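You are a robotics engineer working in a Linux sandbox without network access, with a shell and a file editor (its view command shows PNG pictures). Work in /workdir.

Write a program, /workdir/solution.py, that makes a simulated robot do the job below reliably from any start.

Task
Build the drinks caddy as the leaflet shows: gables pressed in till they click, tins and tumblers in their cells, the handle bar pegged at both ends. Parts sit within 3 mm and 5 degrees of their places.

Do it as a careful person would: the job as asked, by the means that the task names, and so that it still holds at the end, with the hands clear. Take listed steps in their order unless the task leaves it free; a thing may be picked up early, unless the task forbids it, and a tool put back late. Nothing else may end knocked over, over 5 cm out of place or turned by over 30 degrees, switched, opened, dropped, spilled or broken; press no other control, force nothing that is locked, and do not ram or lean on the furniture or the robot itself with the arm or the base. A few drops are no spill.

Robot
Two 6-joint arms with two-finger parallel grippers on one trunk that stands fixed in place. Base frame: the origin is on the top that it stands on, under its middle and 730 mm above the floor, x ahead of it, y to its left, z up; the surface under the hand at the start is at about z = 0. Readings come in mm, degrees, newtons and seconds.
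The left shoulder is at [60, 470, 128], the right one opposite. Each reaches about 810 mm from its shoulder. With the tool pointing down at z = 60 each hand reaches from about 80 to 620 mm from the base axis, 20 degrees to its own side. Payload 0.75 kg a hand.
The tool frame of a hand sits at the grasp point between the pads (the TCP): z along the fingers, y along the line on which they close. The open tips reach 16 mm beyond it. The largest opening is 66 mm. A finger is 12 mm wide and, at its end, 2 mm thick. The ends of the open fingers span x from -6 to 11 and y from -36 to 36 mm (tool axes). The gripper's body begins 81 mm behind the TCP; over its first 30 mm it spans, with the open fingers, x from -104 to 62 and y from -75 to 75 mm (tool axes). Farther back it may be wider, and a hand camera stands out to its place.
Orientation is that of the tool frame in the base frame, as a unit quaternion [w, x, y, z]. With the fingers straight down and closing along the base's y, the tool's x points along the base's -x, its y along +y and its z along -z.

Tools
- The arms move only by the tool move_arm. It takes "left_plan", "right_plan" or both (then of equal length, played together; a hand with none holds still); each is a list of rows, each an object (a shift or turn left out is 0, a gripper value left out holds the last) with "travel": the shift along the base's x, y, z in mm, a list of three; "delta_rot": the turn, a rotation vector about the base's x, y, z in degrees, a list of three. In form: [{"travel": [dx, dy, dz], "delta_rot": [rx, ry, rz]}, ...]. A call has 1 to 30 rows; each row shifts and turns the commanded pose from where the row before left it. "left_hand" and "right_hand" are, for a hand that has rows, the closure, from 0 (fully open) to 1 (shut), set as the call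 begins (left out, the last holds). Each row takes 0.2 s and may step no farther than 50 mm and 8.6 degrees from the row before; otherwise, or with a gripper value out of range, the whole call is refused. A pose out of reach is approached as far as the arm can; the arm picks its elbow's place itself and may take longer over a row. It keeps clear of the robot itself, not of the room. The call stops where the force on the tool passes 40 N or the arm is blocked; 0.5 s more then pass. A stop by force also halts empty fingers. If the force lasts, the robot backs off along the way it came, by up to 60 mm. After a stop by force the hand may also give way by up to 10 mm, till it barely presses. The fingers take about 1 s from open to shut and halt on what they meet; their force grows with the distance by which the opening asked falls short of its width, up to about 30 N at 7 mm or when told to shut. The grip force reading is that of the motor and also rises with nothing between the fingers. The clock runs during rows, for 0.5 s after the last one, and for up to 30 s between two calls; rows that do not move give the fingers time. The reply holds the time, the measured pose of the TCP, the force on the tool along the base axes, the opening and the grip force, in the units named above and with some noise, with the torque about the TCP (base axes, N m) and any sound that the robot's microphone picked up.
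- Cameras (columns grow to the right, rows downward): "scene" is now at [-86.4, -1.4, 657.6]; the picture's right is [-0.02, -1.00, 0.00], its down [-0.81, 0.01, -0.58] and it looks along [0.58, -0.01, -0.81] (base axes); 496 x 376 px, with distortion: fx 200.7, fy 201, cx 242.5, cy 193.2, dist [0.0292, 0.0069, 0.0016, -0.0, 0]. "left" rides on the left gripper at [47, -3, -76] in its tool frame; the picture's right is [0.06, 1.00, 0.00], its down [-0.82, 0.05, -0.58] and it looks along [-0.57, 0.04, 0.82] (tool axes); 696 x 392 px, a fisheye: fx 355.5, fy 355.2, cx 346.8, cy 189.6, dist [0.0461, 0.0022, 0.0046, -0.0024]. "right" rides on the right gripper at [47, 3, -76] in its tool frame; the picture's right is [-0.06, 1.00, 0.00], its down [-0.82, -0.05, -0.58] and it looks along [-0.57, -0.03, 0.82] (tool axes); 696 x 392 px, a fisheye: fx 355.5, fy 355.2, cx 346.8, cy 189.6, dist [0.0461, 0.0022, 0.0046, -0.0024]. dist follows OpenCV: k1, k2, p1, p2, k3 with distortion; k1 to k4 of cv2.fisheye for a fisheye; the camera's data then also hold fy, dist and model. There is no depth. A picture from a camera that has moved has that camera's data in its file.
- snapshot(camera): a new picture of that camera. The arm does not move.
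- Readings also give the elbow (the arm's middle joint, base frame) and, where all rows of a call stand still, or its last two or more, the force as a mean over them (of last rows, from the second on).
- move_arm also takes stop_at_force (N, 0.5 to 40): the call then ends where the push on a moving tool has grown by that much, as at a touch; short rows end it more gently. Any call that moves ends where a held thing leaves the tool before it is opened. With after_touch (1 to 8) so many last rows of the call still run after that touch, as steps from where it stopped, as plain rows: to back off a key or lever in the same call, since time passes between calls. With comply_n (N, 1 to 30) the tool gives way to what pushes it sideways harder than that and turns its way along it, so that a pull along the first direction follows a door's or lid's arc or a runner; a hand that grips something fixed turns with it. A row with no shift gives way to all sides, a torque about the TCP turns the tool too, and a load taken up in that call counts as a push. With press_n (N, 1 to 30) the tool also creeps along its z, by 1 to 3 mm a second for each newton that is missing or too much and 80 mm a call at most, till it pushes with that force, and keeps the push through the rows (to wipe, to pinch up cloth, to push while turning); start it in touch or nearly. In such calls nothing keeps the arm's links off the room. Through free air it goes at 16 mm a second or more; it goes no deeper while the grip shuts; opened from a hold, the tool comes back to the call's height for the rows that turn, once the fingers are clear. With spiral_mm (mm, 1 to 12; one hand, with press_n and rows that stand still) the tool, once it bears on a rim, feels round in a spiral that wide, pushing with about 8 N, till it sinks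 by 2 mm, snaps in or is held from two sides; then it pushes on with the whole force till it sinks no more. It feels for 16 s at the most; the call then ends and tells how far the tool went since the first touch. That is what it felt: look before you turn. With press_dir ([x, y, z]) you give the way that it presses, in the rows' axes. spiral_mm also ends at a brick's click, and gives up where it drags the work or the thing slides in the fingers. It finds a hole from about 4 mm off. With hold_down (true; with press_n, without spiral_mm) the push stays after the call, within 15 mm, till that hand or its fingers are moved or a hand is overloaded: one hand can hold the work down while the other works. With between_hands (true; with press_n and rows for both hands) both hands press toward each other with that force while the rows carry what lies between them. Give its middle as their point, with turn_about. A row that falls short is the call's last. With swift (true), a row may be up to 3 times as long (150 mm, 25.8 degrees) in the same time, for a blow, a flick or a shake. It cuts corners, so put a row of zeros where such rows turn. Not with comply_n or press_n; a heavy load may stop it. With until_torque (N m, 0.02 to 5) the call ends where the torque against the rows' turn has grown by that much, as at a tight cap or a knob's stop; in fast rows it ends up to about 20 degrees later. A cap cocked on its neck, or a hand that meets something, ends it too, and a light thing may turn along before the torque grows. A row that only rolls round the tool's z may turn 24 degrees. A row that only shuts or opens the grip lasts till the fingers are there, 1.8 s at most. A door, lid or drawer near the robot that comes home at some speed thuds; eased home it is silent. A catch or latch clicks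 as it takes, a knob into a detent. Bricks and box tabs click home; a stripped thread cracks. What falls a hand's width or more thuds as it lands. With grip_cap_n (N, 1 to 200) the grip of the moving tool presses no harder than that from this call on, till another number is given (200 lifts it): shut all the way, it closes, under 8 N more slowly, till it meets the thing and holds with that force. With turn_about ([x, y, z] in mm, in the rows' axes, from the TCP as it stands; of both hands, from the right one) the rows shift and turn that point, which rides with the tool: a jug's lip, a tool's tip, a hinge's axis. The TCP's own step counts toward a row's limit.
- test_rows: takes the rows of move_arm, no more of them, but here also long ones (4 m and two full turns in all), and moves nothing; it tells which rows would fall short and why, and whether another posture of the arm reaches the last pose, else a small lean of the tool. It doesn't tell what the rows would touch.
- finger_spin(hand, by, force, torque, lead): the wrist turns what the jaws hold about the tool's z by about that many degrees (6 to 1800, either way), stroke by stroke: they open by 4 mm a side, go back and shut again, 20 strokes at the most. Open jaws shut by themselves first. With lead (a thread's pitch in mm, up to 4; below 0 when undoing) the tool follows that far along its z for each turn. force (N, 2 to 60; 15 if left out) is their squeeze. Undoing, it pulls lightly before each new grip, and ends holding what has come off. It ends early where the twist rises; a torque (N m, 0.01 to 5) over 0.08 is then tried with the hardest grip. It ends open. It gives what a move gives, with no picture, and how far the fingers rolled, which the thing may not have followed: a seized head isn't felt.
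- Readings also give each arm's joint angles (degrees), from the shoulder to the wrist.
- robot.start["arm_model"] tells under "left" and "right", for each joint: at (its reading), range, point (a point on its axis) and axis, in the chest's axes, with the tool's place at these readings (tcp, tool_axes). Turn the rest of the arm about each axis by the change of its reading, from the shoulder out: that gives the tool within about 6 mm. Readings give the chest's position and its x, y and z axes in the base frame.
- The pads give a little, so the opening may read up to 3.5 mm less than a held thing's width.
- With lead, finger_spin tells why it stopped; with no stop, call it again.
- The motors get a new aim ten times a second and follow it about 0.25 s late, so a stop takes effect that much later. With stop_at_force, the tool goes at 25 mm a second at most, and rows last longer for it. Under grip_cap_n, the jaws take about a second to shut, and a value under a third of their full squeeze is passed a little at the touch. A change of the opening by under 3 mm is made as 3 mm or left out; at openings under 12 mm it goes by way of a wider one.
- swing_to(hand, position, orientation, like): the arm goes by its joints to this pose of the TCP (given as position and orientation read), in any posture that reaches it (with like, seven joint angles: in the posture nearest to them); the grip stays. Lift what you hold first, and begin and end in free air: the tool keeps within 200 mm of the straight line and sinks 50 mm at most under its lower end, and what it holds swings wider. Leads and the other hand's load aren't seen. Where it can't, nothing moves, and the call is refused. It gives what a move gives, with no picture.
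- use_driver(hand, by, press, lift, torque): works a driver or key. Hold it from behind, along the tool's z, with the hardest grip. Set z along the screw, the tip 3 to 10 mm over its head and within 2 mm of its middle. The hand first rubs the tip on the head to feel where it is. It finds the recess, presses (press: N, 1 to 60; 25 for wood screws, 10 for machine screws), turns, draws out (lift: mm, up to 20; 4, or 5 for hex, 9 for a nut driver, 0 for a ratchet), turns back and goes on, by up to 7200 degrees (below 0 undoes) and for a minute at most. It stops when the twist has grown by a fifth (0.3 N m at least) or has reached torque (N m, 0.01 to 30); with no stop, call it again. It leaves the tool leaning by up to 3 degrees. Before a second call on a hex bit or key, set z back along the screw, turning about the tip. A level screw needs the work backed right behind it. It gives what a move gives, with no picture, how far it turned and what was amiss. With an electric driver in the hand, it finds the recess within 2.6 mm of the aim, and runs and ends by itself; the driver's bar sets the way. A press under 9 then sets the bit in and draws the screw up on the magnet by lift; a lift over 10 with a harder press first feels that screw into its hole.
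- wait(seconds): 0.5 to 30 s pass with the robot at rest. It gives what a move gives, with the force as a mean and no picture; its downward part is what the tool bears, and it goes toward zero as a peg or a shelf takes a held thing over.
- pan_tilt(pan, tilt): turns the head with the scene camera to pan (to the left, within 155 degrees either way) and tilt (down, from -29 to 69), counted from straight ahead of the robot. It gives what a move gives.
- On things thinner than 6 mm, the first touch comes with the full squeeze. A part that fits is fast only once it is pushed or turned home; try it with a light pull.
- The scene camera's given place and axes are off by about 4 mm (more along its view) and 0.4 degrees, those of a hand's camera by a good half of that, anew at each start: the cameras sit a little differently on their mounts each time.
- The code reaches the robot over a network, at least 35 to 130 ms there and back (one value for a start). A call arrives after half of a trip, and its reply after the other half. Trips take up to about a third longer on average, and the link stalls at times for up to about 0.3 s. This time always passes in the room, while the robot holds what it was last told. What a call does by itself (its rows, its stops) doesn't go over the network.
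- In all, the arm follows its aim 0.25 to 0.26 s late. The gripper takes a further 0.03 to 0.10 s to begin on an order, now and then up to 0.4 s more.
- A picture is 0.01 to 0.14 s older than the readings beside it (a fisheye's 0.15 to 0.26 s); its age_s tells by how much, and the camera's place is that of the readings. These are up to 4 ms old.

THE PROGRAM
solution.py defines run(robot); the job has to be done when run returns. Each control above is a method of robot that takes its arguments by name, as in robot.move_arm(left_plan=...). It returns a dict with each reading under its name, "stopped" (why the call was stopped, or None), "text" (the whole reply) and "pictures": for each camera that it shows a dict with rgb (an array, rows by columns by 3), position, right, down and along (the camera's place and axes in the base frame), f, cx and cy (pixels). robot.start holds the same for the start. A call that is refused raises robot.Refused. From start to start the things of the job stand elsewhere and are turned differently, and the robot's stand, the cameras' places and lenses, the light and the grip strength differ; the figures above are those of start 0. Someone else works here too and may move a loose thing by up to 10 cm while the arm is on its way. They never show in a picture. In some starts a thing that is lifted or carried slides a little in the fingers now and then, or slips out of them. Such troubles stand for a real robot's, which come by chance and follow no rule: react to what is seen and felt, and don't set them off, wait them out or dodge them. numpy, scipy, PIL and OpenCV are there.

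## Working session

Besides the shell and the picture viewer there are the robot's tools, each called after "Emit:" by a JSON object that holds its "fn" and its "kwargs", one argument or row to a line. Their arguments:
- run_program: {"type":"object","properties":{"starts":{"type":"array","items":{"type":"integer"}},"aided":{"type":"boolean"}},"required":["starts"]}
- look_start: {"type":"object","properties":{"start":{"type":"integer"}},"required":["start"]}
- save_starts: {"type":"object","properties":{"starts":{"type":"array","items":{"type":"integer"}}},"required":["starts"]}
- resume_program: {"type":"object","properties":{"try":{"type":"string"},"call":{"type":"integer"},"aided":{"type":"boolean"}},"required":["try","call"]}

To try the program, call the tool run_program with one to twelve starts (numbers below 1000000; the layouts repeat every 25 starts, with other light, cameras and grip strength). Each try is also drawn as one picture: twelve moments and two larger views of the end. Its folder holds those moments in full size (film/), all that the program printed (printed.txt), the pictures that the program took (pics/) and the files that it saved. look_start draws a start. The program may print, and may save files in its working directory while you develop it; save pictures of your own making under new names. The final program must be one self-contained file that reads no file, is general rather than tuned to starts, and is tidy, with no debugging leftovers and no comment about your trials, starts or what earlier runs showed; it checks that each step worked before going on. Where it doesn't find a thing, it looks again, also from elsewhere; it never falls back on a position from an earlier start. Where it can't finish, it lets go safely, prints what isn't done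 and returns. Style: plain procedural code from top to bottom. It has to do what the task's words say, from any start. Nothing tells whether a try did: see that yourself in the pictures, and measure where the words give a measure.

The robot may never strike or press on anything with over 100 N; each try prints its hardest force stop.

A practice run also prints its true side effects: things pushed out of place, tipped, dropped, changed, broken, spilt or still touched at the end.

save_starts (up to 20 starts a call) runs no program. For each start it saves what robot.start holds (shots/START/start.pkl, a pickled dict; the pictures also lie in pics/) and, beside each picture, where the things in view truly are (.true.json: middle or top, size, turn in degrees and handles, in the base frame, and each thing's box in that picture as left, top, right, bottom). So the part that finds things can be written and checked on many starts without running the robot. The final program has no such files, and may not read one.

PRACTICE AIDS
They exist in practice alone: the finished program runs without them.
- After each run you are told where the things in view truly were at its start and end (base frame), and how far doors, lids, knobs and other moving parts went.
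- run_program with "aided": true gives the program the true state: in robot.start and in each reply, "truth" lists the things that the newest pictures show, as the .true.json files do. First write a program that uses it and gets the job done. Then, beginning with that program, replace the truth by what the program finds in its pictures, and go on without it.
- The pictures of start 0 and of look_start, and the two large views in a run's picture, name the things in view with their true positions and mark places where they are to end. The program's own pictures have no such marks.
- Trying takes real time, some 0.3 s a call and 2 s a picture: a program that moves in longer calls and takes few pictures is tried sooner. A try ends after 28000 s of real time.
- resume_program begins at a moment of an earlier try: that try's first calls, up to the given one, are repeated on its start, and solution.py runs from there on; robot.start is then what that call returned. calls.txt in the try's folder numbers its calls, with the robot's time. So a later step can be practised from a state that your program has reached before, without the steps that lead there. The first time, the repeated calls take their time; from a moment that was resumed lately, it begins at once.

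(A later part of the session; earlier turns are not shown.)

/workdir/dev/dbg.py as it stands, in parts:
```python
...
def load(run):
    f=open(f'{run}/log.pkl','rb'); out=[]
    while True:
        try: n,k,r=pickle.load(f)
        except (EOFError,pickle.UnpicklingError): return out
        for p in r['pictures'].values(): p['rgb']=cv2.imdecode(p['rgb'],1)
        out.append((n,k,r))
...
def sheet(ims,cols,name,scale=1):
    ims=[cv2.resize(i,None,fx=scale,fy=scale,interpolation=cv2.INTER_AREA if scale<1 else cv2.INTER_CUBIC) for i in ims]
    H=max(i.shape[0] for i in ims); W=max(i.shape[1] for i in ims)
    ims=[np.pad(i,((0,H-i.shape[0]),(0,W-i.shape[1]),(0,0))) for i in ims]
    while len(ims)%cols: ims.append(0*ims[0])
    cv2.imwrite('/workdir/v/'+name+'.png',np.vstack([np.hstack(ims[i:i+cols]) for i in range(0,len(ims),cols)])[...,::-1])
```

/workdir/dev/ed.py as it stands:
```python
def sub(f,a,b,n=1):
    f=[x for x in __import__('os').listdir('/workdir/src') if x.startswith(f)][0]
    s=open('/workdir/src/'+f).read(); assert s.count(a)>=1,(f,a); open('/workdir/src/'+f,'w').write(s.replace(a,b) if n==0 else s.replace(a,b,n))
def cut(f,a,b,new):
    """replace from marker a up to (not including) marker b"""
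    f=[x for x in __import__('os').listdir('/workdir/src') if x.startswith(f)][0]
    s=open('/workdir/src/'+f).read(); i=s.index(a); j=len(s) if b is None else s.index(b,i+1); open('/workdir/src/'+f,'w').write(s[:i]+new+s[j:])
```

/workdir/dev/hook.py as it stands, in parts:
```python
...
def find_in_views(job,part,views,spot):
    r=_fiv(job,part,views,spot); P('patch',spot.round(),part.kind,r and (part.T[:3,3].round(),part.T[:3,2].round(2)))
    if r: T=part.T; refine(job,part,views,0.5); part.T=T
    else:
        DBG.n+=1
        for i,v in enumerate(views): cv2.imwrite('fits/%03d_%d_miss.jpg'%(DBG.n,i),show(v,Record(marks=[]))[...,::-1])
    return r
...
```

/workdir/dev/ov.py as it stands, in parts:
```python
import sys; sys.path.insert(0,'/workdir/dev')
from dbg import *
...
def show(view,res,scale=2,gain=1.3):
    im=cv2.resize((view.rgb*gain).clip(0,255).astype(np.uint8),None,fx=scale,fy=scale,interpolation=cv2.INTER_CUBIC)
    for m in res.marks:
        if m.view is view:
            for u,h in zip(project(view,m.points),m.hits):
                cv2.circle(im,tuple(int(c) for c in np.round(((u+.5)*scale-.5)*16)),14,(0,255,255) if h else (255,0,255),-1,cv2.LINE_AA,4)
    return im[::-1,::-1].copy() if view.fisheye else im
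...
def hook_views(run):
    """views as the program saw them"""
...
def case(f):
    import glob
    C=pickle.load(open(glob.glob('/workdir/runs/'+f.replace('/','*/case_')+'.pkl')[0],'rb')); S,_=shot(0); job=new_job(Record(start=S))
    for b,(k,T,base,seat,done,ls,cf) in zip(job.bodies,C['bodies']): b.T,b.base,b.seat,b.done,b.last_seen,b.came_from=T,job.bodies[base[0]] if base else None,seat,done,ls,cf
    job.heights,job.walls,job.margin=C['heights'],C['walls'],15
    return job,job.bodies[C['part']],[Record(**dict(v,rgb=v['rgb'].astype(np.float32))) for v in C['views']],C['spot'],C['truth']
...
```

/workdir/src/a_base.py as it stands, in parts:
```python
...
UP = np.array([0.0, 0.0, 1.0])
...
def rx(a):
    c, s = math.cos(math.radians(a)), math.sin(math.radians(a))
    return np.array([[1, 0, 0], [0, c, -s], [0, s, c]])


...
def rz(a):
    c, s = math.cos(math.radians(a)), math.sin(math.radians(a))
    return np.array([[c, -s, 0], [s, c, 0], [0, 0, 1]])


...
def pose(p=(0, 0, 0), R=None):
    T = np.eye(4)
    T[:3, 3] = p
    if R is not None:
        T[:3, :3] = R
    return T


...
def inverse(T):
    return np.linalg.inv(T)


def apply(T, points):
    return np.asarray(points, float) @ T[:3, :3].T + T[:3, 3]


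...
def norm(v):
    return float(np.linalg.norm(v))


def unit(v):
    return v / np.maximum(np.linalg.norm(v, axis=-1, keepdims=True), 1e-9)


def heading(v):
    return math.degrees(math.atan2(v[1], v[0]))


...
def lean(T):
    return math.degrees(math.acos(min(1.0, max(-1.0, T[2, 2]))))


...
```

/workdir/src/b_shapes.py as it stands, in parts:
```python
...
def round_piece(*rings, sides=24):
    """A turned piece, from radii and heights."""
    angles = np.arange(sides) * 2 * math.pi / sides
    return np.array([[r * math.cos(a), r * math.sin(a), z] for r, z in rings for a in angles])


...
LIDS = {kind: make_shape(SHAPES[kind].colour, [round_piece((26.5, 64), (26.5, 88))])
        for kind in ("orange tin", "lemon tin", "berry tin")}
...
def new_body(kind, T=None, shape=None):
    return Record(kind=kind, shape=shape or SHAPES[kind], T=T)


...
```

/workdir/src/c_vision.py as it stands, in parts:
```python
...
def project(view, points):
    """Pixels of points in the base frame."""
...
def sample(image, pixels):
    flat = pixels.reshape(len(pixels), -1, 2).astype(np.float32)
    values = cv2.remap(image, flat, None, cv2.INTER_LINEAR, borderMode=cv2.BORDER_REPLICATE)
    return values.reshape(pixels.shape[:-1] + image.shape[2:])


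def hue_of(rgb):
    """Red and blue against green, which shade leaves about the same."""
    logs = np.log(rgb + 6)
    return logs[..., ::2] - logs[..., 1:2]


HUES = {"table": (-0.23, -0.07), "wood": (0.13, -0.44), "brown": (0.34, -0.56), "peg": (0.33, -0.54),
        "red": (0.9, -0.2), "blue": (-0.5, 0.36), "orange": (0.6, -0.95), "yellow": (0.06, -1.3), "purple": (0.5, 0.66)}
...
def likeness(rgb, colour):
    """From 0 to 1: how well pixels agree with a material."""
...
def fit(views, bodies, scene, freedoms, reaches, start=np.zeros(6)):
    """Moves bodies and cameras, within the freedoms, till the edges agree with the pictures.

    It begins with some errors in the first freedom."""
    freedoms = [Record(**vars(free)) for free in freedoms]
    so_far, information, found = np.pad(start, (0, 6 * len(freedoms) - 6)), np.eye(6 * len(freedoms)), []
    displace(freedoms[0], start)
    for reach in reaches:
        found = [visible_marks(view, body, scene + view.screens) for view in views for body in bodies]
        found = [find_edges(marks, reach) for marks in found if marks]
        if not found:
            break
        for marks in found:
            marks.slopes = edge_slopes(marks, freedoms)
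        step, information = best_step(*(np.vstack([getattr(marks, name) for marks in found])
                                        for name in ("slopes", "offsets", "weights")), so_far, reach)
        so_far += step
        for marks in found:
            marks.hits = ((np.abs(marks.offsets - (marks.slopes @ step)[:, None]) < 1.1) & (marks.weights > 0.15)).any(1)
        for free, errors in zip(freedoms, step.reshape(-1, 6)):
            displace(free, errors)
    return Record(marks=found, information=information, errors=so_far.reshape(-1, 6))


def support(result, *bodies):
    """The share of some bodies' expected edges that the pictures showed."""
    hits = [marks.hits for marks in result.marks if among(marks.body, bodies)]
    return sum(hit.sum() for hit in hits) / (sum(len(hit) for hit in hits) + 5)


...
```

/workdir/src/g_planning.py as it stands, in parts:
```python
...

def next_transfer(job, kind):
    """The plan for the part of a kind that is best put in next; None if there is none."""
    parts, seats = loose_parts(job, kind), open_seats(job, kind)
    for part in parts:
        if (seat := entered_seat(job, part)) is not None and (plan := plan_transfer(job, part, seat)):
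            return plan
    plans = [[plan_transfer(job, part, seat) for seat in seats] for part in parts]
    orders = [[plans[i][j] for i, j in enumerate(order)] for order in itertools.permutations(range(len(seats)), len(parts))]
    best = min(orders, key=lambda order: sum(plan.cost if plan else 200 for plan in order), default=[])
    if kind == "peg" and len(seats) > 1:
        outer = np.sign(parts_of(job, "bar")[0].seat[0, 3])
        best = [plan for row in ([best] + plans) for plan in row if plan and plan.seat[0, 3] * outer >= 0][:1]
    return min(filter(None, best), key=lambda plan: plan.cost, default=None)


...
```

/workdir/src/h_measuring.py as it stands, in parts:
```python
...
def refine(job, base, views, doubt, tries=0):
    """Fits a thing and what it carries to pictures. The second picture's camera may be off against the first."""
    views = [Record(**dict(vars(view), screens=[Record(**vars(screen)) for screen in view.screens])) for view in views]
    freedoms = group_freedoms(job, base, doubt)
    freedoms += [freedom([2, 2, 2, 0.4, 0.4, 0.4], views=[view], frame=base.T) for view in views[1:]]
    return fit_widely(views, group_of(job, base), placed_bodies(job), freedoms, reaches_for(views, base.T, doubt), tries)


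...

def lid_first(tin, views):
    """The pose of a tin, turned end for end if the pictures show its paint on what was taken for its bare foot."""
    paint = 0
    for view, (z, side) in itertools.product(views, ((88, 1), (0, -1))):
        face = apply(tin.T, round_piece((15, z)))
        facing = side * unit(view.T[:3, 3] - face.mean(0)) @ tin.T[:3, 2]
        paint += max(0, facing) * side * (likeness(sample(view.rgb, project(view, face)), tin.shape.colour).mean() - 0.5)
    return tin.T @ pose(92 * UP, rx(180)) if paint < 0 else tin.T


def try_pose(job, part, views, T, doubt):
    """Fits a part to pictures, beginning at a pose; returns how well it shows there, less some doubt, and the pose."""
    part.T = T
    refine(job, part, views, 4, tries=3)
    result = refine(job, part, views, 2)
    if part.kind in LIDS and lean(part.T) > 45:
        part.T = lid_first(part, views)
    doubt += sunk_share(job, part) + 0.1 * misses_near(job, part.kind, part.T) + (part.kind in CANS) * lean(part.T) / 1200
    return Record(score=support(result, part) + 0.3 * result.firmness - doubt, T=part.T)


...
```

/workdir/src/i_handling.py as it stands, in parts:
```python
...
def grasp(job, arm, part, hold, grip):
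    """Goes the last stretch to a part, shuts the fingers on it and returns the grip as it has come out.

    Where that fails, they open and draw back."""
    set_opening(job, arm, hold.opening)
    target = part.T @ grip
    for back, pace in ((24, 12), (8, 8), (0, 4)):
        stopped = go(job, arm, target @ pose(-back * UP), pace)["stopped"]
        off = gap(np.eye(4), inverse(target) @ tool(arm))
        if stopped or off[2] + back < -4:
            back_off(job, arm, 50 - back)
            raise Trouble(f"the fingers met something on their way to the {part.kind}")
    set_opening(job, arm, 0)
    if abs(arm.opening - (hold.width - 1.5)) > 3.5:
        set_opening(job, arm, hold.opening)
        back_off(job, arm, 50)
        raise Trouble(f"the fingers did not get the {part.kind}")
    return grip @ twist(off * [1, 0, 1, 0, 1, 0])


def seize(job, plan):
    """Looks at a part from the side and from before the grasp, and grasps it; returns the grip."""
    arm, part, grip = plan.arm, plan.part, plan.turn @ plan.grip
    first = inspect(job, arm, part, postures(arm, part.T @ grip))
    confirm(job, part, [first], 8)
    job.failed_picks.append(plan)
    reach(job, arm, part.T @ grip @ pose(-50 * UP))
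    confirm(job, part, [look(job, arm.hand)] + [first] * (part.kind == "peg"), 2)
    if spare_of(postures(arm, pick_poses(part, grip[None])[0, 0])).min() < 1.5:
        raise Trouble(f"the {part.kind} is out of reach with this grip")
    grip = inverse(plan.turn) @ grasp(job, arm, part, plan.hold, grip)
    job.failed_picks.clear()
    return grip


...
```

View /workdir/v/a.png

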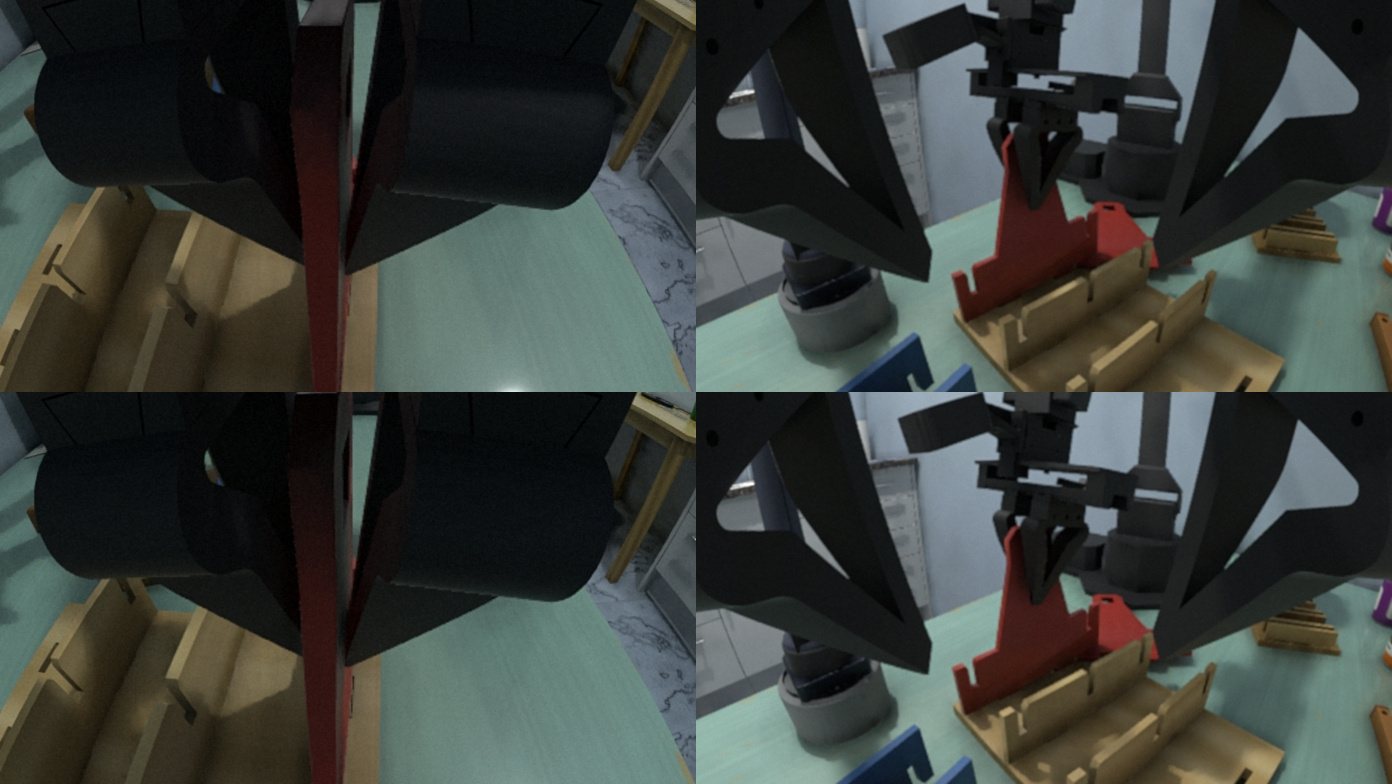

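```bash
cd /workdir && cat > /tmp/a.py <<'E'
import sys,glob; sys.path.insert(0,'/workdir/dev')
from ov import *
rows=[];keep=[]
for f in sorted(glob.glob('runs/0[45]*/case_*.pkl')):
    C=pickle.load(open(f,'rb'))
    kind=C['bodies'][C['part']][0]
    if 'tin' not in kind or not C['truth'] or C['truth'][0][3]<45: continue
    name=f[5:].replace('/case_','/')[:-4]
    job,part,views,spot,truth=case(name)
    if norm(spot[:2]-truth[0][1][:2])>90: continue
    if not find_in_views(job,part,views,spot): print(name,'not found'); continue
    print(name,kind,truth[0][1:],apply(part.T,44*UP).round(),part.T[:3,2].round(2))
    keep.append((name,part.T,kind,[dict(vars(v),rgb=v.rgb.clip(0,255).astype(np.uint8)) for v in views]))
    r=[]
    for v in views:
        e=apply(inverse(part.T),v.T[:3,3]); a0=math.atan2(e[1],e[0])
        A,Z=np.meshgrid(a0+np.radians(np.linspace(-60,60,60)),np.arange(-8,96,.5),indexing='ij')
        r.append((sample(v.rgb,project(v,apply(part.T,np.stack([26.5*np.cos(A),26.5*np.sin(A),Z],-1))))*1.3).clip(0,255).astype(np.uint8))
    rows.append(np.vstack(r+[np.zeros((6,208,3),np.uint8)]))
pickle.dump(keep,open('dev/tins.pkl','wb'))
sheet(rows,5,'a')
E
python /tmp/a.py
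```

```text
050_start154/531 berry tin ([365.0, 486.0, 26.0], 88.0, 90) [364. 483.  25.] [-1.    0.04 -0.  ]
050_start154/539 berry tin ([365.0, 486.0, 26.0], 88.0, 90) [361. 484.  25.] [ 1.   -0.04 -0.  ]
050_start154/547 berry tin ([365.0, 486.0, 26.0], 88.0, 90) [361. 483.  25.] [ 1.   -0.04 -0.  ]
050_start154/555 berry tin ([365.0, 486.0, 26.0], 88.0, 90) [361. 484.  25.] [ 1.   -0.04  0.  ]
050_start154/572 berry tin ([365.0, 486.0, 26.0], 88.0, 90) [361. 484.  25.] [ 1.   -0.04  0.  ]
050_start154/586 berry tin ([365.0, 486.0, 26.0], 88.0, 90) [361. 484.  26.] [ 1.   -0.04  0.  ]
```

View /workdir/v/a.png

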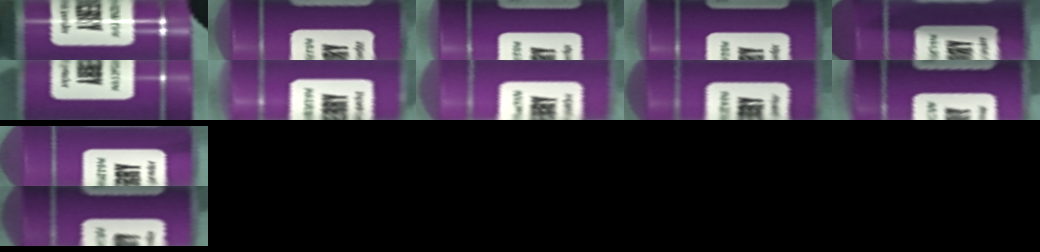

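```bash
cd /workdir && grep -n -B22 -A16 "^def likeness" src/c_vision.py; grep -n -A14 "^def support" src/c_vision.py; grep -n "TELLING\|LIDS" src/*.py
```

```text
43-    return ((pixels > border) & (pixels < np.array(view.rgb.shape[1::-1]) - 1 - border)).all(-1)
44-
45-
46-def sample(image, pixels):
47-    flat = pixels.reshape(len(pixels), -1, 2).astype(np.float32)
48-    values = cv2.remap(image, flat, None, cv2.INTER_LINEAR, borderMode=cv2.BORDER_REPLICATE)
49-    return values.reshape(pixels.shape[:-1] + image.shape[2:])
50-
51-
52-def hue_of(rgb):
53-    """Red and blue against green, which shade leaves about the same."""
54-    logs = np.log(rgb + 6)
55-    return logs[..., ::2] - logs[..., 1:2]
56-
57-
58-HUES = {"table": (-0.23, -0.07), "wood": (0.13, -0.44), "brown": (0.34, -0.56), "peg": (0.33, -0.54),
59-        "red": (0.9, -0.2), "blue": (-0.5, 0.36), "orange": (0.6, -0.95), "yellow": (0.06, -1.3), "purple": (0.5, 0.66)}
60-LOOK_ALIKES = {"wood": ("brown", "peg"), "brown": ("wood", "peg", "orange"), "peg": ("brown", "orange"),
61-               "steel": ("orange", "yellow", "purple"), "dark steel": ("steel", "orange", "yellow", "purple")}
62-GLOSSY = {"steel": 0.6, "orange": 0, "yellow": 0, "purple": 0}  # their rims mirror; so much counts with any colour
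63-
64-
65:def likeness(rgb, colour):
66-    """From 0 to 1: how well pixels agree with a material."""
67-    if colour == "black":
68-        return 1 / (1 + (rgb[..., 1] / 50) ** 4)
69-    if colour == "dark steel":
70-        return likeness(rgb, "steel") / (1 + (rgb[..., 1] / 95) ** 6)
71-    if colour == "steel":
72-        tolerance = 0.06 + 0.16 / (1 + (rgb[..., 1:2] / 60) ** 8)
73-        return 1 / (1 + ((((hue_of(rgb) - (-0.02, 0.03)) / tolerance) ** 2).sum(-1) / 4) ** 2)
74-    usual = np.array(HUES[colour])
75-    size, way = norm(usual), unit(usual)
76-    miss = hue_of(rgb) - usual
77-    along = miss @ way
78-    spread = (along / np.where(along > 0, 0.4 * size, 0.24 * size)) ** 2
79-    spread += (miss @ [-way[1], way[0]] / (0.04 + 0.07 * size)) ** 2
80-    if colour == "peg":
81-        spread += (np.minimum(0, miss @ [1, 0.35]) / 0.033) ** 2 + (30 / (rgb[..., 1] + 1)) ** 4
259:def support(result, *bodies):
260-    """The share of some bodies' expected edges that the pictures showed."""
261-    hits = [marks.hits for marks in result.marks if among(marks.body, bodies)]
262-    return sum(hit.sum() for hit in hits) / (sum(len(hit) for hit in hits) + 5)
263-
264-
265-def firmness(result, bodies):
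266-    """The support of just those edges that hold the first freedom in its worst direction."""
267-    shown, expected = np.zeros((6, 6)), np.zeros((6, 6))
268-    for marks in result.marks:
269-        if among(marks.body, bodies):
270-            slopes = marks.slopes[:, :6]
271-            shown += slopes[marks.hits].T @ slopes[marks.hits]
272-            expected += slopes.T @ slopes
273-    slack = (1e-3 * np.trace(expected) + 1e-9) * np.eye(6)
src/b_shapes.py:112:LIDS = {kind: make_shape(SHAPES[kind].colour, [round_piece((26.5, 64), (26.5, 88))])
src/b_shapes.py:114:TELLING = dict(LIDS, tumbler=MOUTH)
src/f_finding.py:5:STANDING = ("floor", "plate rack", "rail rack", "bar", "tumbler", *LIDS)
src/f_finding.py:61:    parts = [new_body(part.kind, rest_pose(body) @ (np.eye(4) if part is body else part.seat), TELLING.get(part.kind))
src/f_finding.py:79:        for T, merit in candidates(job, body, [view], low, high, count=4 if body.kind in LIDS else 8):
src/f_finding.py:108:            find_standing(job, body, views, *SEARCHED[body.kind in LIDS])
src/h_measuring.py:340:    if part.kind in LIDS and lean(part.T) > 45:
```

```bash
cd /workdir && cat > /tmp/b.py <<'E'
import sys,glob; sys.path.insert(0,'/workdir/dev')
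from ov import *
def signs(tin, T, view):
    def paint(points):
        usual = np.array(HUES[tin.shape.colour])
        return hue_of(sample(view.rgb, project(view, apply(T, points)))) @ usual / (usual @ usual)
    eye = apply(inverse(T), view.T[:3, 3])
    side = np.array([[rz(heading(eye) + angle) @ [26.5, 0, z] for angle in range(-40, 41, 5)] for z in np.arange(65, 80, 0.5)])
    band = np.median(paint(side), axis=1)
    ring = (np.minimum(band[:-10], band[10:]) - band[5:-5]).max()
    way=unit(eye - 88 * UP)
    return ring, max(0, way[2]) * (np.median(paint(round_piece((15, 88)))) - 0.4), way[2]
def rep(name,tin,views):
    F=tin.T@pose(92*UP,rx(180))
    a=np.array([signs(tin,tin.T,v) for v in views]); b=np.array([signs(tin,F,v) for v in views])
    print(name,tin.kind[:5],'ring',(a-b)[:,0].round(2),'face',(a-b)[:,1].round(2),'facing',a[:,2].round(1))
for name,T,kind,views in pickle.load(open('dev/tins.pkl','rb')):
    rep(name,new_body(kind,T),[Record(**dict(v,rgb=v['rgb'].astype(np.float32))) for v in views])
for f in sorted(glob.glob('runs/0[45]*/case_*.pkl')):
    C=pickle.load(open(f,'rb'))
    kind=C['bodies'][C['part']][0]
    if 'tin' not in kind or not C['truth'] or C['truth'][0][3]>=45: continue
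    name=f[5:].replace('/case_','/')[:-4]
    job,part,views,spot,truth=case(name)
    if norm(spot[:2]-truth[0][1][:2])>90: continue
    if not find_in_views(job,part,views,spot): print(name,'not found'); continue
    rep(name,part,views)
E
python /tmp/b.py
```

```text
050_start154/531 berry ring [0.59 0.63] face [ 0.1 -0. ] facing [-0.4  0. ]
050_start154/539 berry ring [-0.9  -0.58] face [0.01 0.01] facing [-0.4 -0.3]
050_start154/547 berry ring [-0.9  -0.61] face [ 0.01 -0.  ] facing [-0.4 -0.4]
050_start154/555 berry ring [-0.81 -0.58] face [ 0.01 -0.01] facing [-0.4 -0.4]
050_start154/572 berry ring [-0.65 -0.57] face [-0.13  0.  ] facing [-0.6 -0.3]
050_start154/586 berry ring [-0.77 -0.54] face [-0.03 -0.02] facing [-0.5 -0.4]
050_start155/367 orang ring [0.02 0.03] face [0.61 0.57] facing [0.9 0.9]
050_start155/425 lemon ring [ 0.04 -0.  ] face [0.27 0.65] facing [0.9 0.9]
050_start158/549 orang ring [0.01 0.01] face [0.57 0.61] facing [0.9 0.9]
050_start159/422 orang ring [0.01 0.02] face [0.46 0.61] facing [0.9 0.9]
050_start159/474 lemon ring [0.03 0.  ] face [0.7  0.77] facing [0.9 0.9]
```

```bash
cd /workdir && cat dev/ed.py && python - <<'E'
import sys; sys.path.insert(0,'/workdir/dev')
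from ed import *
cut('h_','def lid_first(tin, views):','def try_pose(','''def lid_signs(tin, T, view):
    """How much a picture speaks for a tin's lid being where a pose has it: by its painted top and the bare ring under it."""
    def paint(points):
        return hue_of(sample(view.rgb, project(view, apply(T, points)))) @ usual / (usual @ usual)

    eye, usual = apply(inverse(T), view.T[:3, 3]), np.array(HUES[tin.shape.colour])
    side = [[rz(heading(eye) + angle) @ [26.5, 0, z] for angle in range(-40, 41, 5)] for z in np.arange(65, 80, 0.5)]
    band = np.median(paint(np.array(side)), axis=1)
    ring = (np.minimum(band[:-10], band[10:]) - band[5:-5]).max()
    return ring + max(0, unit(eye - 88 * UP)[2]) * (np.median(paint(round_piece((15, 88)))) - 0.4)


def lid_first(tin, views):
    """The pose of a tin, turned end for end if the pictures show its lid at the other end."""
    return max((tin.T, tin.T @ pose(92 * UP, rx(180))), key=lambda T: sum(lid_signs(tin, T, view) for view in views))


''')
sub('h_','    if part.kind in LIDS and lean(part.T) > 45:\n','    if part.kind in LIDS:\n')
sub('i_','abs(arm.opening - (hold.width - 1.5)) > 3.5:','abs(arm.opening - (hold.width - 1.5)) > max(3.5, hold.width / 8):')
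sub('g_','''def next_transfer(job, kind):
    """The plan for the part of a kind that is best put in next; None if there is none."""''','''def lies_on_caddy(job, part):
    return (np.abs(apply(inverse(job.floor.T) @ part.T, part.shape.marks)[:, :2]) < [122, 88]).all(1).any()


def next_transfer(job, kind):
    """The plan for the part of a kind that is best put in next; None if there is none."""''')
sub('g_','return min(filter(None, best), key=lambda plan: plan.cost, default=None)','return min(filter(None, best), key=lambda plan: (not lies_on_caddy(job, plan.part), plan.cost), default=None)')
E
./lf 050_start154 531 560 120 "try_pose|find_in_fingers" | head -30; sed -n 82,258p src/c_vision.py
```

```text
def sub(f,a,b,n=1):
    f=[x for x in __import__('os').listdir('/workdir/src') if x.startswith(f)][0]
    s=open('/workdir/src/'+f).read(); assert s.count(a)>=1,(f,a); open('/workdir/src/'+f,'w').write(s.replace(a,b) if n==0 else s.replace(a,b,n))
def cut(f,a,b,new):
    """replace from marker a up to (not including) marker b"""
    f=[x for x in __import__('os').listdir('/workdir/src') if x.startswith(f)][0]
    s=open('/workdir/src/'+f).read(); i=s.index(a); j=len(s) if b is None else s.index(b,i+1); open('/workdir/src/'+f,'w').write(s[:i]+new+s[j:])
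531 patch [438. 456. 218.] berry tin (([408., 481., 25.]), ([-1. , 0.04, 0. ]))
531 truth [([365.0, 486.0, 26.0], 88.0, 90)] found [364. 483. 25.]
531 ==== berry tin
531 plan ('left', 79) 1.5s
533 fit 263 confirm be:42 all:42 err 0.3 firm 0.22
535 fit 264 confirm be:32 all:32 err 0.3 firm 0.04
535 TROUBLE berry tin the berry tin is gone from its place ['pick_up', 'take', 'take', 'seize']
539 patch [364. 483. 26.] berry tin (([317., 485., 25.]), ([ 1. , -0.04, -0. ]))
539 truth [([365.0, 486.0, 26.0], 88.0, 90)] found [361. 484. 25.]
539 ==== berry tin
539 plan ('left', 74) 1.4s
541 fit 281 confirm be:45 all:45 err 0.2 firm 0.32
543 fit 282 confirm be:20 all:20 err 0.8 firm 0.01
543 TROUBLE berry tin the berry tin is gone from its place ['pick_up', 'take', 'take', 'seize']
547 patch [360. 481. 25.] berry tin (([317., 485., 25.]), ([ 1. , -0.04, -0. ]))
547 truth [([365.0, 486.0, 26.0], 88.0, 90)] found [361. 483. 25.]
547 ==== berry tin
547 plan ('left', 98) 1.5s
549 fit 299 confirm be:41 all:41 err 0.3 firm 0.28
551 fit 300 confirm be:22 all:22 err 0.5 firm 0.01
551 TROUBLE berry tin the berry tin is gone from its place ['pick_up', 'take', 'take', 'seize']
555 patch [360. 482. 25.] berry tin False
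555 truth [([365.0, 486.0, 26.0], 88.0, 90)] found False
    return 1 / (1 + (spread / 4) ** 2)


def table_gains(view, bodies):
    """The gains that give the bare table its usual hue; None where too little of it shows."""
    height, width = view.rgb.shape[:2]
    pixels = np.stack(np.meshgrid(np.arange(6, width, 12), np.arange(6, height, 12)), -1).reshape(-1, 2)
    rays = rays_through(view, pixels)
    ground = view.T[:3, 3] - rays * view.T[2, 3] / np.minimum(rays[:, 2:], -1e-3)
    rgb = sample(cv2.blur(view.rgb, (5, 5)), pixels)
    bare = (ground[:, 0] > 60) & (ground[:, 0] < 500) & (np.abs(ground[:, 1]) < 420)
    bare &= (cast(bodies + view.screens, view.T[:3, 3], rays)[1] < 0) & (rgb[:, 1] > 55) & (rgb[:, 1] < 230)
    rgb = rgb[bare & (np.linalg.norm(hue_of(rgb) - HUES["table"], axis=1) < 0.42)]
    unlike = np.linalg.norm(hue_of(rgb[::8, None]) - hue_of(rgb), axis=2)
    if (unlike < 0.2).sum(1).max(initial=0) < 40:
        return None
    rgb = rgb[unlike[np.argmax((unlike < 0.06).sum(1))] < 0.2]
    red, blue = np.exp(1.06 * (HUES["table"] - np.median(hue_of(rgb), axis=0)))
    return np.array([red, 1, blue], np.float32) * 120 / np.median(rgb[:, 1])


# ---------------------------------------------------------------- fitting shapes to edges

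FIRM = 0.35


def freedom(spread, bodies=(), views=(), frame=None):
    """A way in which some bodies and cameras may be off together: three shifts and three turns in a frame."""
    frame = (list(bodies) + list(views))[0].T if frame is None else frame
    return Record(spread=np.array(spread, float), bodies=list(bodies), views=list(views), frame=frame.copy())


def among(thing, things):
    return any(thing is other for other in things)


def visible_marks(view, body, scene):
    """The body's edge marks that should show in a picture, and what should lie on their two sides."""
    shape, R, eye = body.shape, body.T[:3, :3], view.T[:3, 3]
    points = apply(body.T, shape.marks)
    distance = np.linalg.norm(points - eye, axis=1)
    sight = (points - eye) / distance[:, None]
    one, two = shape.one @ R.T, shape.two @ R.T
    front_one, front_two = (one * sight).sum(1) < 0, (two * sight).sum(1) < 0
    across = np.cross(sight, shape.along @ R.T)
    pixels = project(view, points)
    outline_only = ((one * two).sum(1) > 0.9) | (shape.colour == "steel")
    keep = np.where(outline_only, front_one != front_two, front_one | front_two)
    keep &= in_picture(view, pixels, 4) & (np.linalg.norm(across, axis=1) > 0.25) & (sight @ view.T[:3, 2] > 0.3)
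    keep = np.flatnonzero(keep)
    keep = keep[np.unique(pixels[keep] // 3, axis=0, return_index=True)[1]]
    if len(keep) < 3:
        return None
    points, distance, sight, across = points[keep], distance[keep], sight[keep], unit(across[keep])
    across *= np.sign((across * (one + two)[keep]).sum(1))[:, None]
    aside = across * 1.2 / view.focus[0]
    reach, met, normals = cast(scene, eye, unit(np.vstack([sight - aside, sight + aside])))
    reach, met, normals = reach.reshape(2, -1), met.reshape(2, -1), normals.reshape(2, -1, 3)
    colours = np.array([other.shape.colour for other in scene] + ["table"])[met]
    flush = (colours[0] == colours[1]) & ((normals[0] * normals[1]).sum(1) > 0.95) & (np.abs(reach[0] - reach[1]) < 4)
    keep = (met[0] == [other is body for other in scene].index(True)) & ~flush
    keep &= (reach.min(0) > distance - 3 - 0.03 * distance) & ((colours[1] != "dark") | (reach[1] > distance + 5))
    if keep.sum() < 3:
        return None
    return Record(view=view, body=body, points=points[keep], across=across[keep] * distance[keep, None] / view.focus[0],
                  along=np.cross(sight, across)[keep] * distance[keep, None] / view.focus[0],
                  same=(colours[0] == colours[1])[keep], lit=(normals[0, :, 2] - normals[1, :, 2])[keep])


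def find_edges(marks, reach):
    """Adds to each mark the three likeliest edges on a line across it: offsets in pixels, and weights."""
    view, colour = marks.view, marks.body.shape.colour
    pixels = project(view, marks.points)
    tangent = unit(project(view, marks.points + marks.along) - pixels)
    marks.normal = tangent[:, ::-1] * [1, -1]
    marks.normal *= np.sign((marks.normal * (project(view, marks.points + marks.across) - pixels)).sum(1))[:, None]
    offsets = np.arange(-reach - 3, reach + 3.1, 0.5)
    lines = pixels[:, None] + marks.normal[:, None] * offsets[:, None]
    rgb = np.mean([sample(view.rgb, lines + k * tangent[:, None]) for k in (-1.2, 0, 1.2)], axis=0)
    slope = np.linalg.norm(ndimage.gaussian_filter1d(rgb, 1.3, axis=1, order=1), axis=2)
    before, here, after = slope[:, 4:-6], slope[:, 5:-5], slope[:, 6:-4]
    inner, outer = rgb[:, 1:-9], rgb[:, 9:-1]
    contrast = here / (12 + (inner + outer).mean(2) / 2)
    weights = ((here > before) & (here >= after)) * contrast ** 2 / (contrast ** 2 + 0.04 ** 2)
    brighter = np.tanh(5 * np.log((inner.sum(2) + 20) / (outer.sum(2) + 20)))
    shading = 0.5 + 0.5 * brighter * np.tanh(3 * marks.lit + 0.6)[:, None]
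    own = likeness(rgb, colour)
    inside = own[:, 1:-9]
    if colour in GLOSSY:
        inside = np.maximum(GLOSSY[colour], 0.7 * ndimage.maximum_filter1d(inside, 7, origin=3) + 0.3 * inside)
    elif colour == "peg":
        shaded = likeness(rgb, "wood")
        inside = np.maximum(inside, 0.7 * shaded[:, 1:-9] * (1 - shaded[:, 9:-1]))
    weights *= (0.03 + inside) * np.where(marks.same[:, None], shading, 1 - (0.7 if colour == "steel" else 0.9) * own[:, 9:-1])
    weights *= in_picture(view, lines[:, 5:-5], 2)
    best = np.argsort(-weights, axis=1)[:, :3]
    fine = offsets[5:-5] + (0.25 * (before - after) / np.minimum(before - 2 * here + after, -1e-6)).clip(-0.3, 0.3)
    marks.offsets, marks.weights = np.take_along_axis(fine, best, 1), np.take_along_axis(weights, best, 1)
    return marks


def edge_slopes(marks, freedoms):
    """How many pixels each mark moves across its edge for each usual error of the freedoms."""
    pixels = project(marks.view, marks.points)
    pull = np.stack([((project(marks.view, marks.points + 0.1 * axis) - pixels) * marks.normal).sum(1) * 10
                     for axis in np.eye(3)], 1)
    blocks = []
    for free in freedoms:
        R, sign = free.frame[:3, :3], among(marks.body, free.bodies) - among(marks.view, free.views)
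        lever = np.radians(np.cross(marks.points - free.frame[:3, 3], pull))
        blocks.append(sign * np.hstack([pull @ R, lever @ R]) * free.spread)
    return np.hstack(blocks)


def best_step(slopes, offsets, weights, so_far, reach):
    """The errors that lay most marks on edges, and the information on them."""
    def shares(x, blur):
        miss = offsets - (x @ slopes.T)[..., None]
        return weights * np.exp(-0.5 * (miss / blur) ** 2)

    def merit(x, blur):
        return 0.3 * np.log(0.1 + shares(x, blur).sum(-1)).sum(-1) - 0.5 * ((x + so_far) ** 2).sum(-1)

    def climb(x, blurs):
        for blur in blurs:
            share = shares(x, blur)
            share /= 0.1 + share.sum(1, keepdims=True)
            scale = 0.3 / blur ** 2
            information = scale * (slopes.T * share.sum(1)) @ slopes + np.eye(len(x))
            x = np.linalg.solve(information, scale * slopes.T @ (share * offsets).sum(1) - so_far)
        return x, information

    blurs = list(np.geomspace(max(reach / 4, 1), 0.6, 7)) + [0.6] * 2
    starts = [np.zeros(len(so_far))]
    if reach > 5:
        ways = np.linalg.svd(slopes, full_matrices=False)
        spans = np.minimum(1.3, 0.45 * reach * math.sqrt(len(slopes)) / (ways.S[:4] + 1e-9))
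        tries = np.random.default_rng(0).normal(size=(400, len(spans))) * spans @ ways.Vh[:4]
        starts += list(tries[np.argsort(-merit(tries, blurs[0]))[:8]])
    return max((climb(x, blurs) for x in starts), key=lambda found: merit(found[0], 0.8))


def riders(free):
    return free.bodies + free.views + [screen for view in free.views for screen in view.screens]


def displace(free, errors):
    change = free.frame @ twist(errors * free.spread) @ inverse(free.frame)
    for thing in riders(free):
        thing.T = change @ thing.T
    free.frame = change @ free.frame


def fit(views, bodies, scene, freedoms, reaches, start=np.zeros(6)):
    """Moves bodies and cameras, within the freedoms, till the edges agree with the pictures.

    It begins with some errors in the first freedom."""
    freedoms = [Record(**vars(free)) for free in freedoms]
    so_far, information, found = np.pad(start, (0, 6 * len(freedoms) - 6)), np.eye(6 * len(freedoms)), []
    displace(freedoms[0], start)
    for reach in reaches:
        found = [visible_marks(view, body, scene + view.screens) for view in views for body in bodies]
        found = [find_edges(marks, reach) for marks in found if marks]
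        if not found:
            break
        for marks in found:
            marks.slopes = edge_slopes(marks, freedoms)
        step, information = best_step(*(np.vstack([getattr(marks, name) for marks in found])
                                        for name in ("slopes", "offsets", "weights")), so_far, reach)
        so_far += step
        for marks in found:
            marks.hits = ((np.abs(marks.offsets - (marks.slopes @ step)[:, None]) < 1.1) & (marks.weights > 0.15)).any(1)
        for free, errors in zip(freedoms, step.reshape(-1, 6)):
            displace(free, errors)
    return Record(marks=found, information=information, errors=so_far.reshape(-1, 6))
```

```bash
cd /workdir && cat > /tmp/a.py <<'E'
import sys,glob; sys.path.insert(0,'/workdir/dev')
from ov import *
job,part,views,spot,truth=case('050_start154/531')
find_in_views(job,part,views,spot); T=part.T.copy()
V=[v for v in hook_views('runs/050_start154') if v.call in (533,535,541,543)]
ims=[]
for v in V:
    part.T=T; r=refine(job,part,[v],6,10); v2=r.marks[0].view
    print(v.call,round(support(r,part),2),round(r.firmness,2),apply(part.T,44*UP).round(1))
    u=np.array(v.rgb.shape[1::-1])-project(v,apply(part.T,44*UP))
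    ims.append(cv2.getRectSubPix(show(v2,r,2),(600,440),tuple(map(float,u*2))))
sheet(ims,2,'a')
E
python /tmp/a.py
```

```text
533 0.4 0.21 [364.7 483.3  25.9]
535 0.32 0.07 [364.5 482.7  26. ]
541 0.49 0.38 [364.7 482.9  25.2]
543 0.22 0.08 [350.3 481.4  25.3]
```

View /workdir/v/a.png

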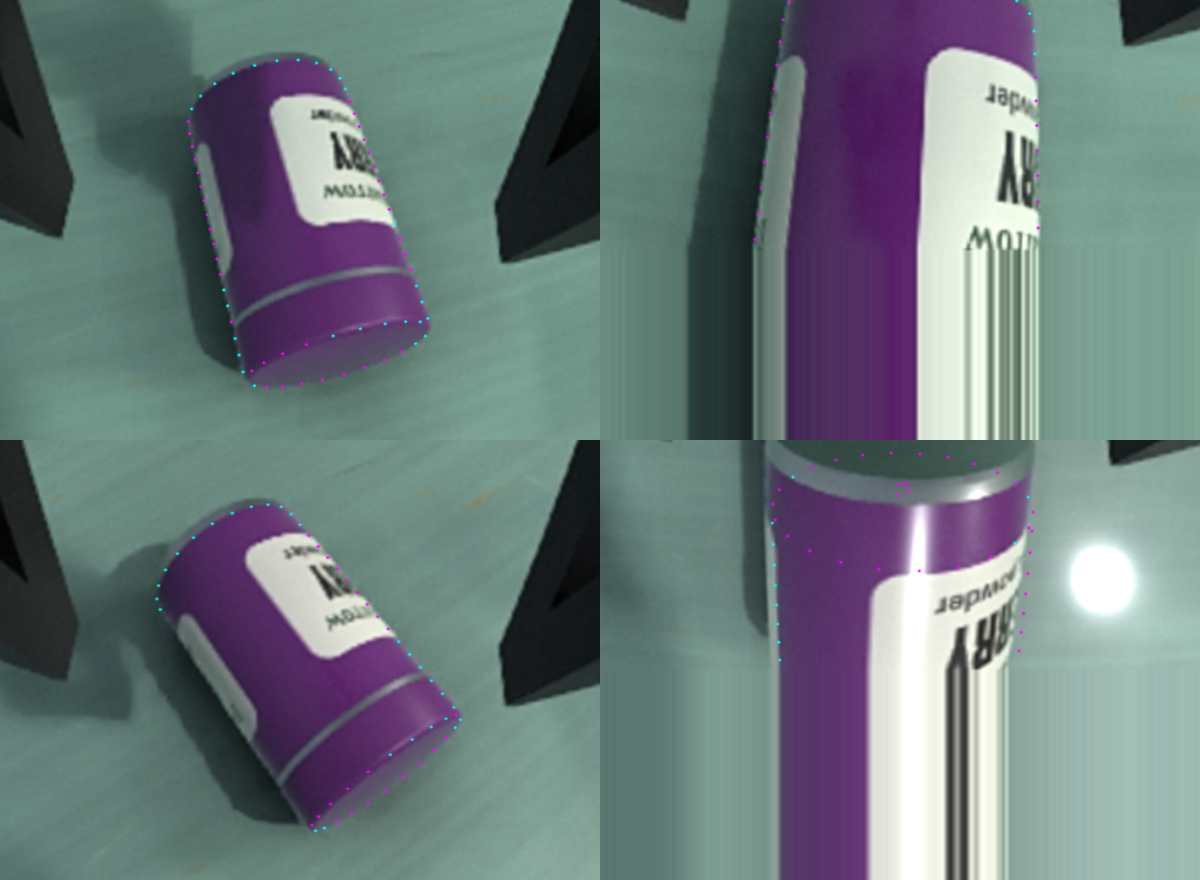

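```bash
cd /workdir && python - <<'E'
import sys; sys.path.insert(0,'/workdir/dev')
from ed import *
sub('c_','''0.7 * ndimage.maximum_filter1d(inside, 7, origin=3) + 0.3 * inside)
''','''0.7 * ndimage.maximum_filter1d(inside, 7, origin=3) + 0.3 * inside)
        if lean(marks.body.T) > 45:  # a lying tin's labels reach its outline
            inside = np.maximum(inside, 0.5 * likeness(rgb, "steel")[:, 1:-9])
''')
sub('i_','''[first] * (part.kind == "peg"), 2)''','''[first] * (part.kind == "peg" or lean(part.T) > 45), 2)''')
E
cat > /tmp/a.py <<'E'
import sys,glob; sys.path.insert(0,'/workdir/dev')
from ov import *
job,part,views,spot,truth=case('050_start154/531')
find_in_views(job,part,views,spot); T=part.T.copy()
V=[v for v in hook_views('runs/050_start154') if v.call in (533,535,541,543)]
for vs in ([V[0]],[V[1],V[0]],[V[2]],[V[3],V[2]]):
    part.T=T; r=refine(job,part,vs,6 if len(vs)==1 else 2,10)
    print(round(support(r,part),2),round(r.firmness,2),apply(part.T,44*UP).round(1),part.T[:3,2].round(2))
for n in (539,547,555,572):
    job,part,views,spot,truth=case(f'050_start154/{n}')
    print(find_in_views(job,part,views,spot),part.T[:3,2].round(2))
E
python /tmp/a.py; for r in 157 159; do echo == $r; grep "DROP\|TROUBLE\|truth" runs/050_start$r/log.txt | grep -A30 "DROP tumbler" | sed -E 's/ +/ /g; s/\.0//g' | cut -c1-170 | head -22; done
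```

```text
0.74 0.61 [364.6 483.3  25.9] [-1.    0.04  0.  ]
0.69 0.56 [364.5 482.8  25.8] [-1.    0.04  0.  ]
0.65 0.45 [364.6 482.9  25.3] [-1.    0.03  0.  ]
0.59 0.23 [366.7 483.   25.1] [-1.    0.03  0.  ]
True [-1.    0.04  0.  ]
True [-1.    0.04  0.  ]
True [-1.    0.04 -0.  ]
True [-1.    0.04 -0.  ]
== 157
[832 1621] DROP tumbler [ 447. -337. 18.]
[834 1624] TROUBLE tumbler the tumbler slipped out of the fingers ['pick_up', 'take', 'take', 'go']
[838 1630] truth [([451, -187, 42], 64, 0), ([552, -294, 42], -117, 0), ([449, -339, 42], -71, 0)] found [ 448. -337. 41.]
[885 1714] DROP tumbler [ 549. -293. 28.]
[887 1717] TROUBLE tumbler the tumbler slipped out of the fingers ['pick_up', 'take', 'take', 'go']
[891 1724] truth [([451, -187, 42], 64, 0), ([594, -247, 26], -35, 84), ([247, -60, 54], 170, 0)] found False
[947 1814] TROUBLE tumbler the tumbler is not where it was ['pick_up', 'take', 'take', 'seize']
[947 1814] TROUBLE tumbler no arm can get at the tumbler ['pick_up']
[951 1824] truth [([277, 0, 54], -90, 0), ([594, -247, 26], -35, 84), ([247, -60, 54], 170, 0)] found False
[966 1854] truth [([277, 0, 54], -90, 0), ([594, -247, 26], -35, 84), ([247, -60, 54], 170, 0)] found False
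[970 1868] truth [([277, 0, 54], -90, 0), ([594, -247, 26], -35, 84), ([247, -60, 54], 170, 0)] found False
[974 1880] truth [([277, 0, 54], -90, 0), ([594, -247, 26], -35, 84), ([247, -60, 54], 170, 0)] found False
[978 1897] truth [([277, 0, 54], -90, 0), ([594, -247, 26], -35, 84), ([247, -60, 54], 170, 0)] found False
[984 1914] truth [([277, 0, 54], -90, 0), ([594, -247, 26], -35, 84), ([247, -60, 54], 170, 0)] found [ 442. -721. 155.]
[986 1927] TROUBLE tumbler the tumbler is not where it was ['pick_up', 'take', 'take', 'seize']
[990 1935] TROUBLE tumbler the tumbler is gone from its place ['pick_up', 'take', 'take', 'seize']
[994 1944] truth [([277, 0, 54], -90, 0), ([594, -247, 26], -35, 84), ([247, -60, 54], 170, 0)] found False
[1008 1975] truth [([277, 0, 54], -90, 0), ([594, -247, 26], -35, 84), ([247, -60, 54], 170, 0)] found False
[1012 1988] truth [([277, 0, 54], -90, 0), ([594, -247, 26], -35, 84), ([247, -60, 54], 170, 0)] found False
[1018 2003] truth [([277, 0, 54], -90, 0), ([594, -247, 26], -35, 84), ([247, -60, 54], 170, 0)] found False
[1022 2016] truth [([277, 0, 54], -90, 0), ([594, -247, 26], -35, 84), ([247, -60, 54], 170, 0)] found False
[1028 2032] truth [([277, 0, 54], -90, 0), ([594, -247, 26], -35, 84), ([247, -60, 54], 170, 0)] found False
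== 159
[577 1124] DROP tumbler [478. 150. 37.]
[579 1127] TROUBLE tumbler the tumbler slipped out of the fingers ['pick_up', 'take', 'take', 'go']
[583 1133] truth [([473, 78, 24], 171, 86), ([430, -127, 42], 178, 0), ([474, -236, 42], 127, 0)] found False
[597 1161] truth [([473, 78, 24], 171, 86), ([430, -127, 42], 178, 0), ([474, -236, 42], 127, 0)] found False
[601 1174] truth [([473, 78, 24], 171, 86), ([430, -127, 42], 178, 0), ([474, -236, 42], 127, 0)] found [257. 109. 54.]
[612 1201] TROUBLE tumbler the fingers did not get the tumbler ['pick_up', 'take', 'take', 'seize']
[624 1226] TROUBLE tumbler the fingers did not get the tumbler ['pick_up', 'take', 'take', 'seize']
[628 1232] truth [([473, 78, 24], 171, 86), ([430, -127, 42], 178, 0), ([474, -236, 42], 127, 0)] found [245. 94. 52.]
[632 1252] TROUBLE tumbler the tumbler is gone from its place ['pick_up', 'take', 'take', 'seize']
[636 1259] truth [([473, 78, 24], 171, 86), ([430, -127, 42], 178, 0), ([474, -236, 42], 127, 0)] found [162. 102. 24.]
[646 1288] DROP tumbler [ 430. -120. 22.]
[648 1291] TROUBLE tumbler the tumbler slipped out of the fingers ['pick_up', 'take', 'take', 'go']
[652 1297] truth [([473, 78, 24], 171, 86), ([426, -128, 42], -177, 0), ([474, -236, 42], 127, 0)] found [ 427. -121. 43.]
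[699 1388] DROP tumbler [ 474. -232. 59.]
[701 1392] TROUBLE tumbler the tumbler slipped out of the fingers ['set_in', 'arrive', 'reach', 'travel']
[705 1399] truth [([473, 78, 24], 171, 86), ([195, 104, 54], 179, 0), ([377, -250, 24], 100, 86)] found False
[720 1433] truth [([473, 78, 24], 171, 86), ([195, 104, 54], 179, 0), ([377, -250, 24], 100, 86)] found False
[724 1446] truth [([473, 78, 24], 171, 86), ([195, 104, 54], 179, 0), ([377, -250, 24], 100, 86)] found False
[728 1460] truth [([473, 78, 24], 171, 86), ([195, 104, 54], 179, 0), ([377, -250, 24], 100, 86)] found False
[733 1479] truth [([473, 78, 24], 171, 86), ([195, 104, 54], 179, 0), ([377, -250, 24], 100, 86)] found False
[737 1493] truth [([473, 78, 24], 171, 86), ([195, 104, 54], 179, 0), ([377, -250, 24], 100, 86)] found False
[741 1506] truth [([473, 78, 24], 171, 86), ([195, 104, 54], 179, 0), ([377, -250, 24], 100, 86)] found False
```

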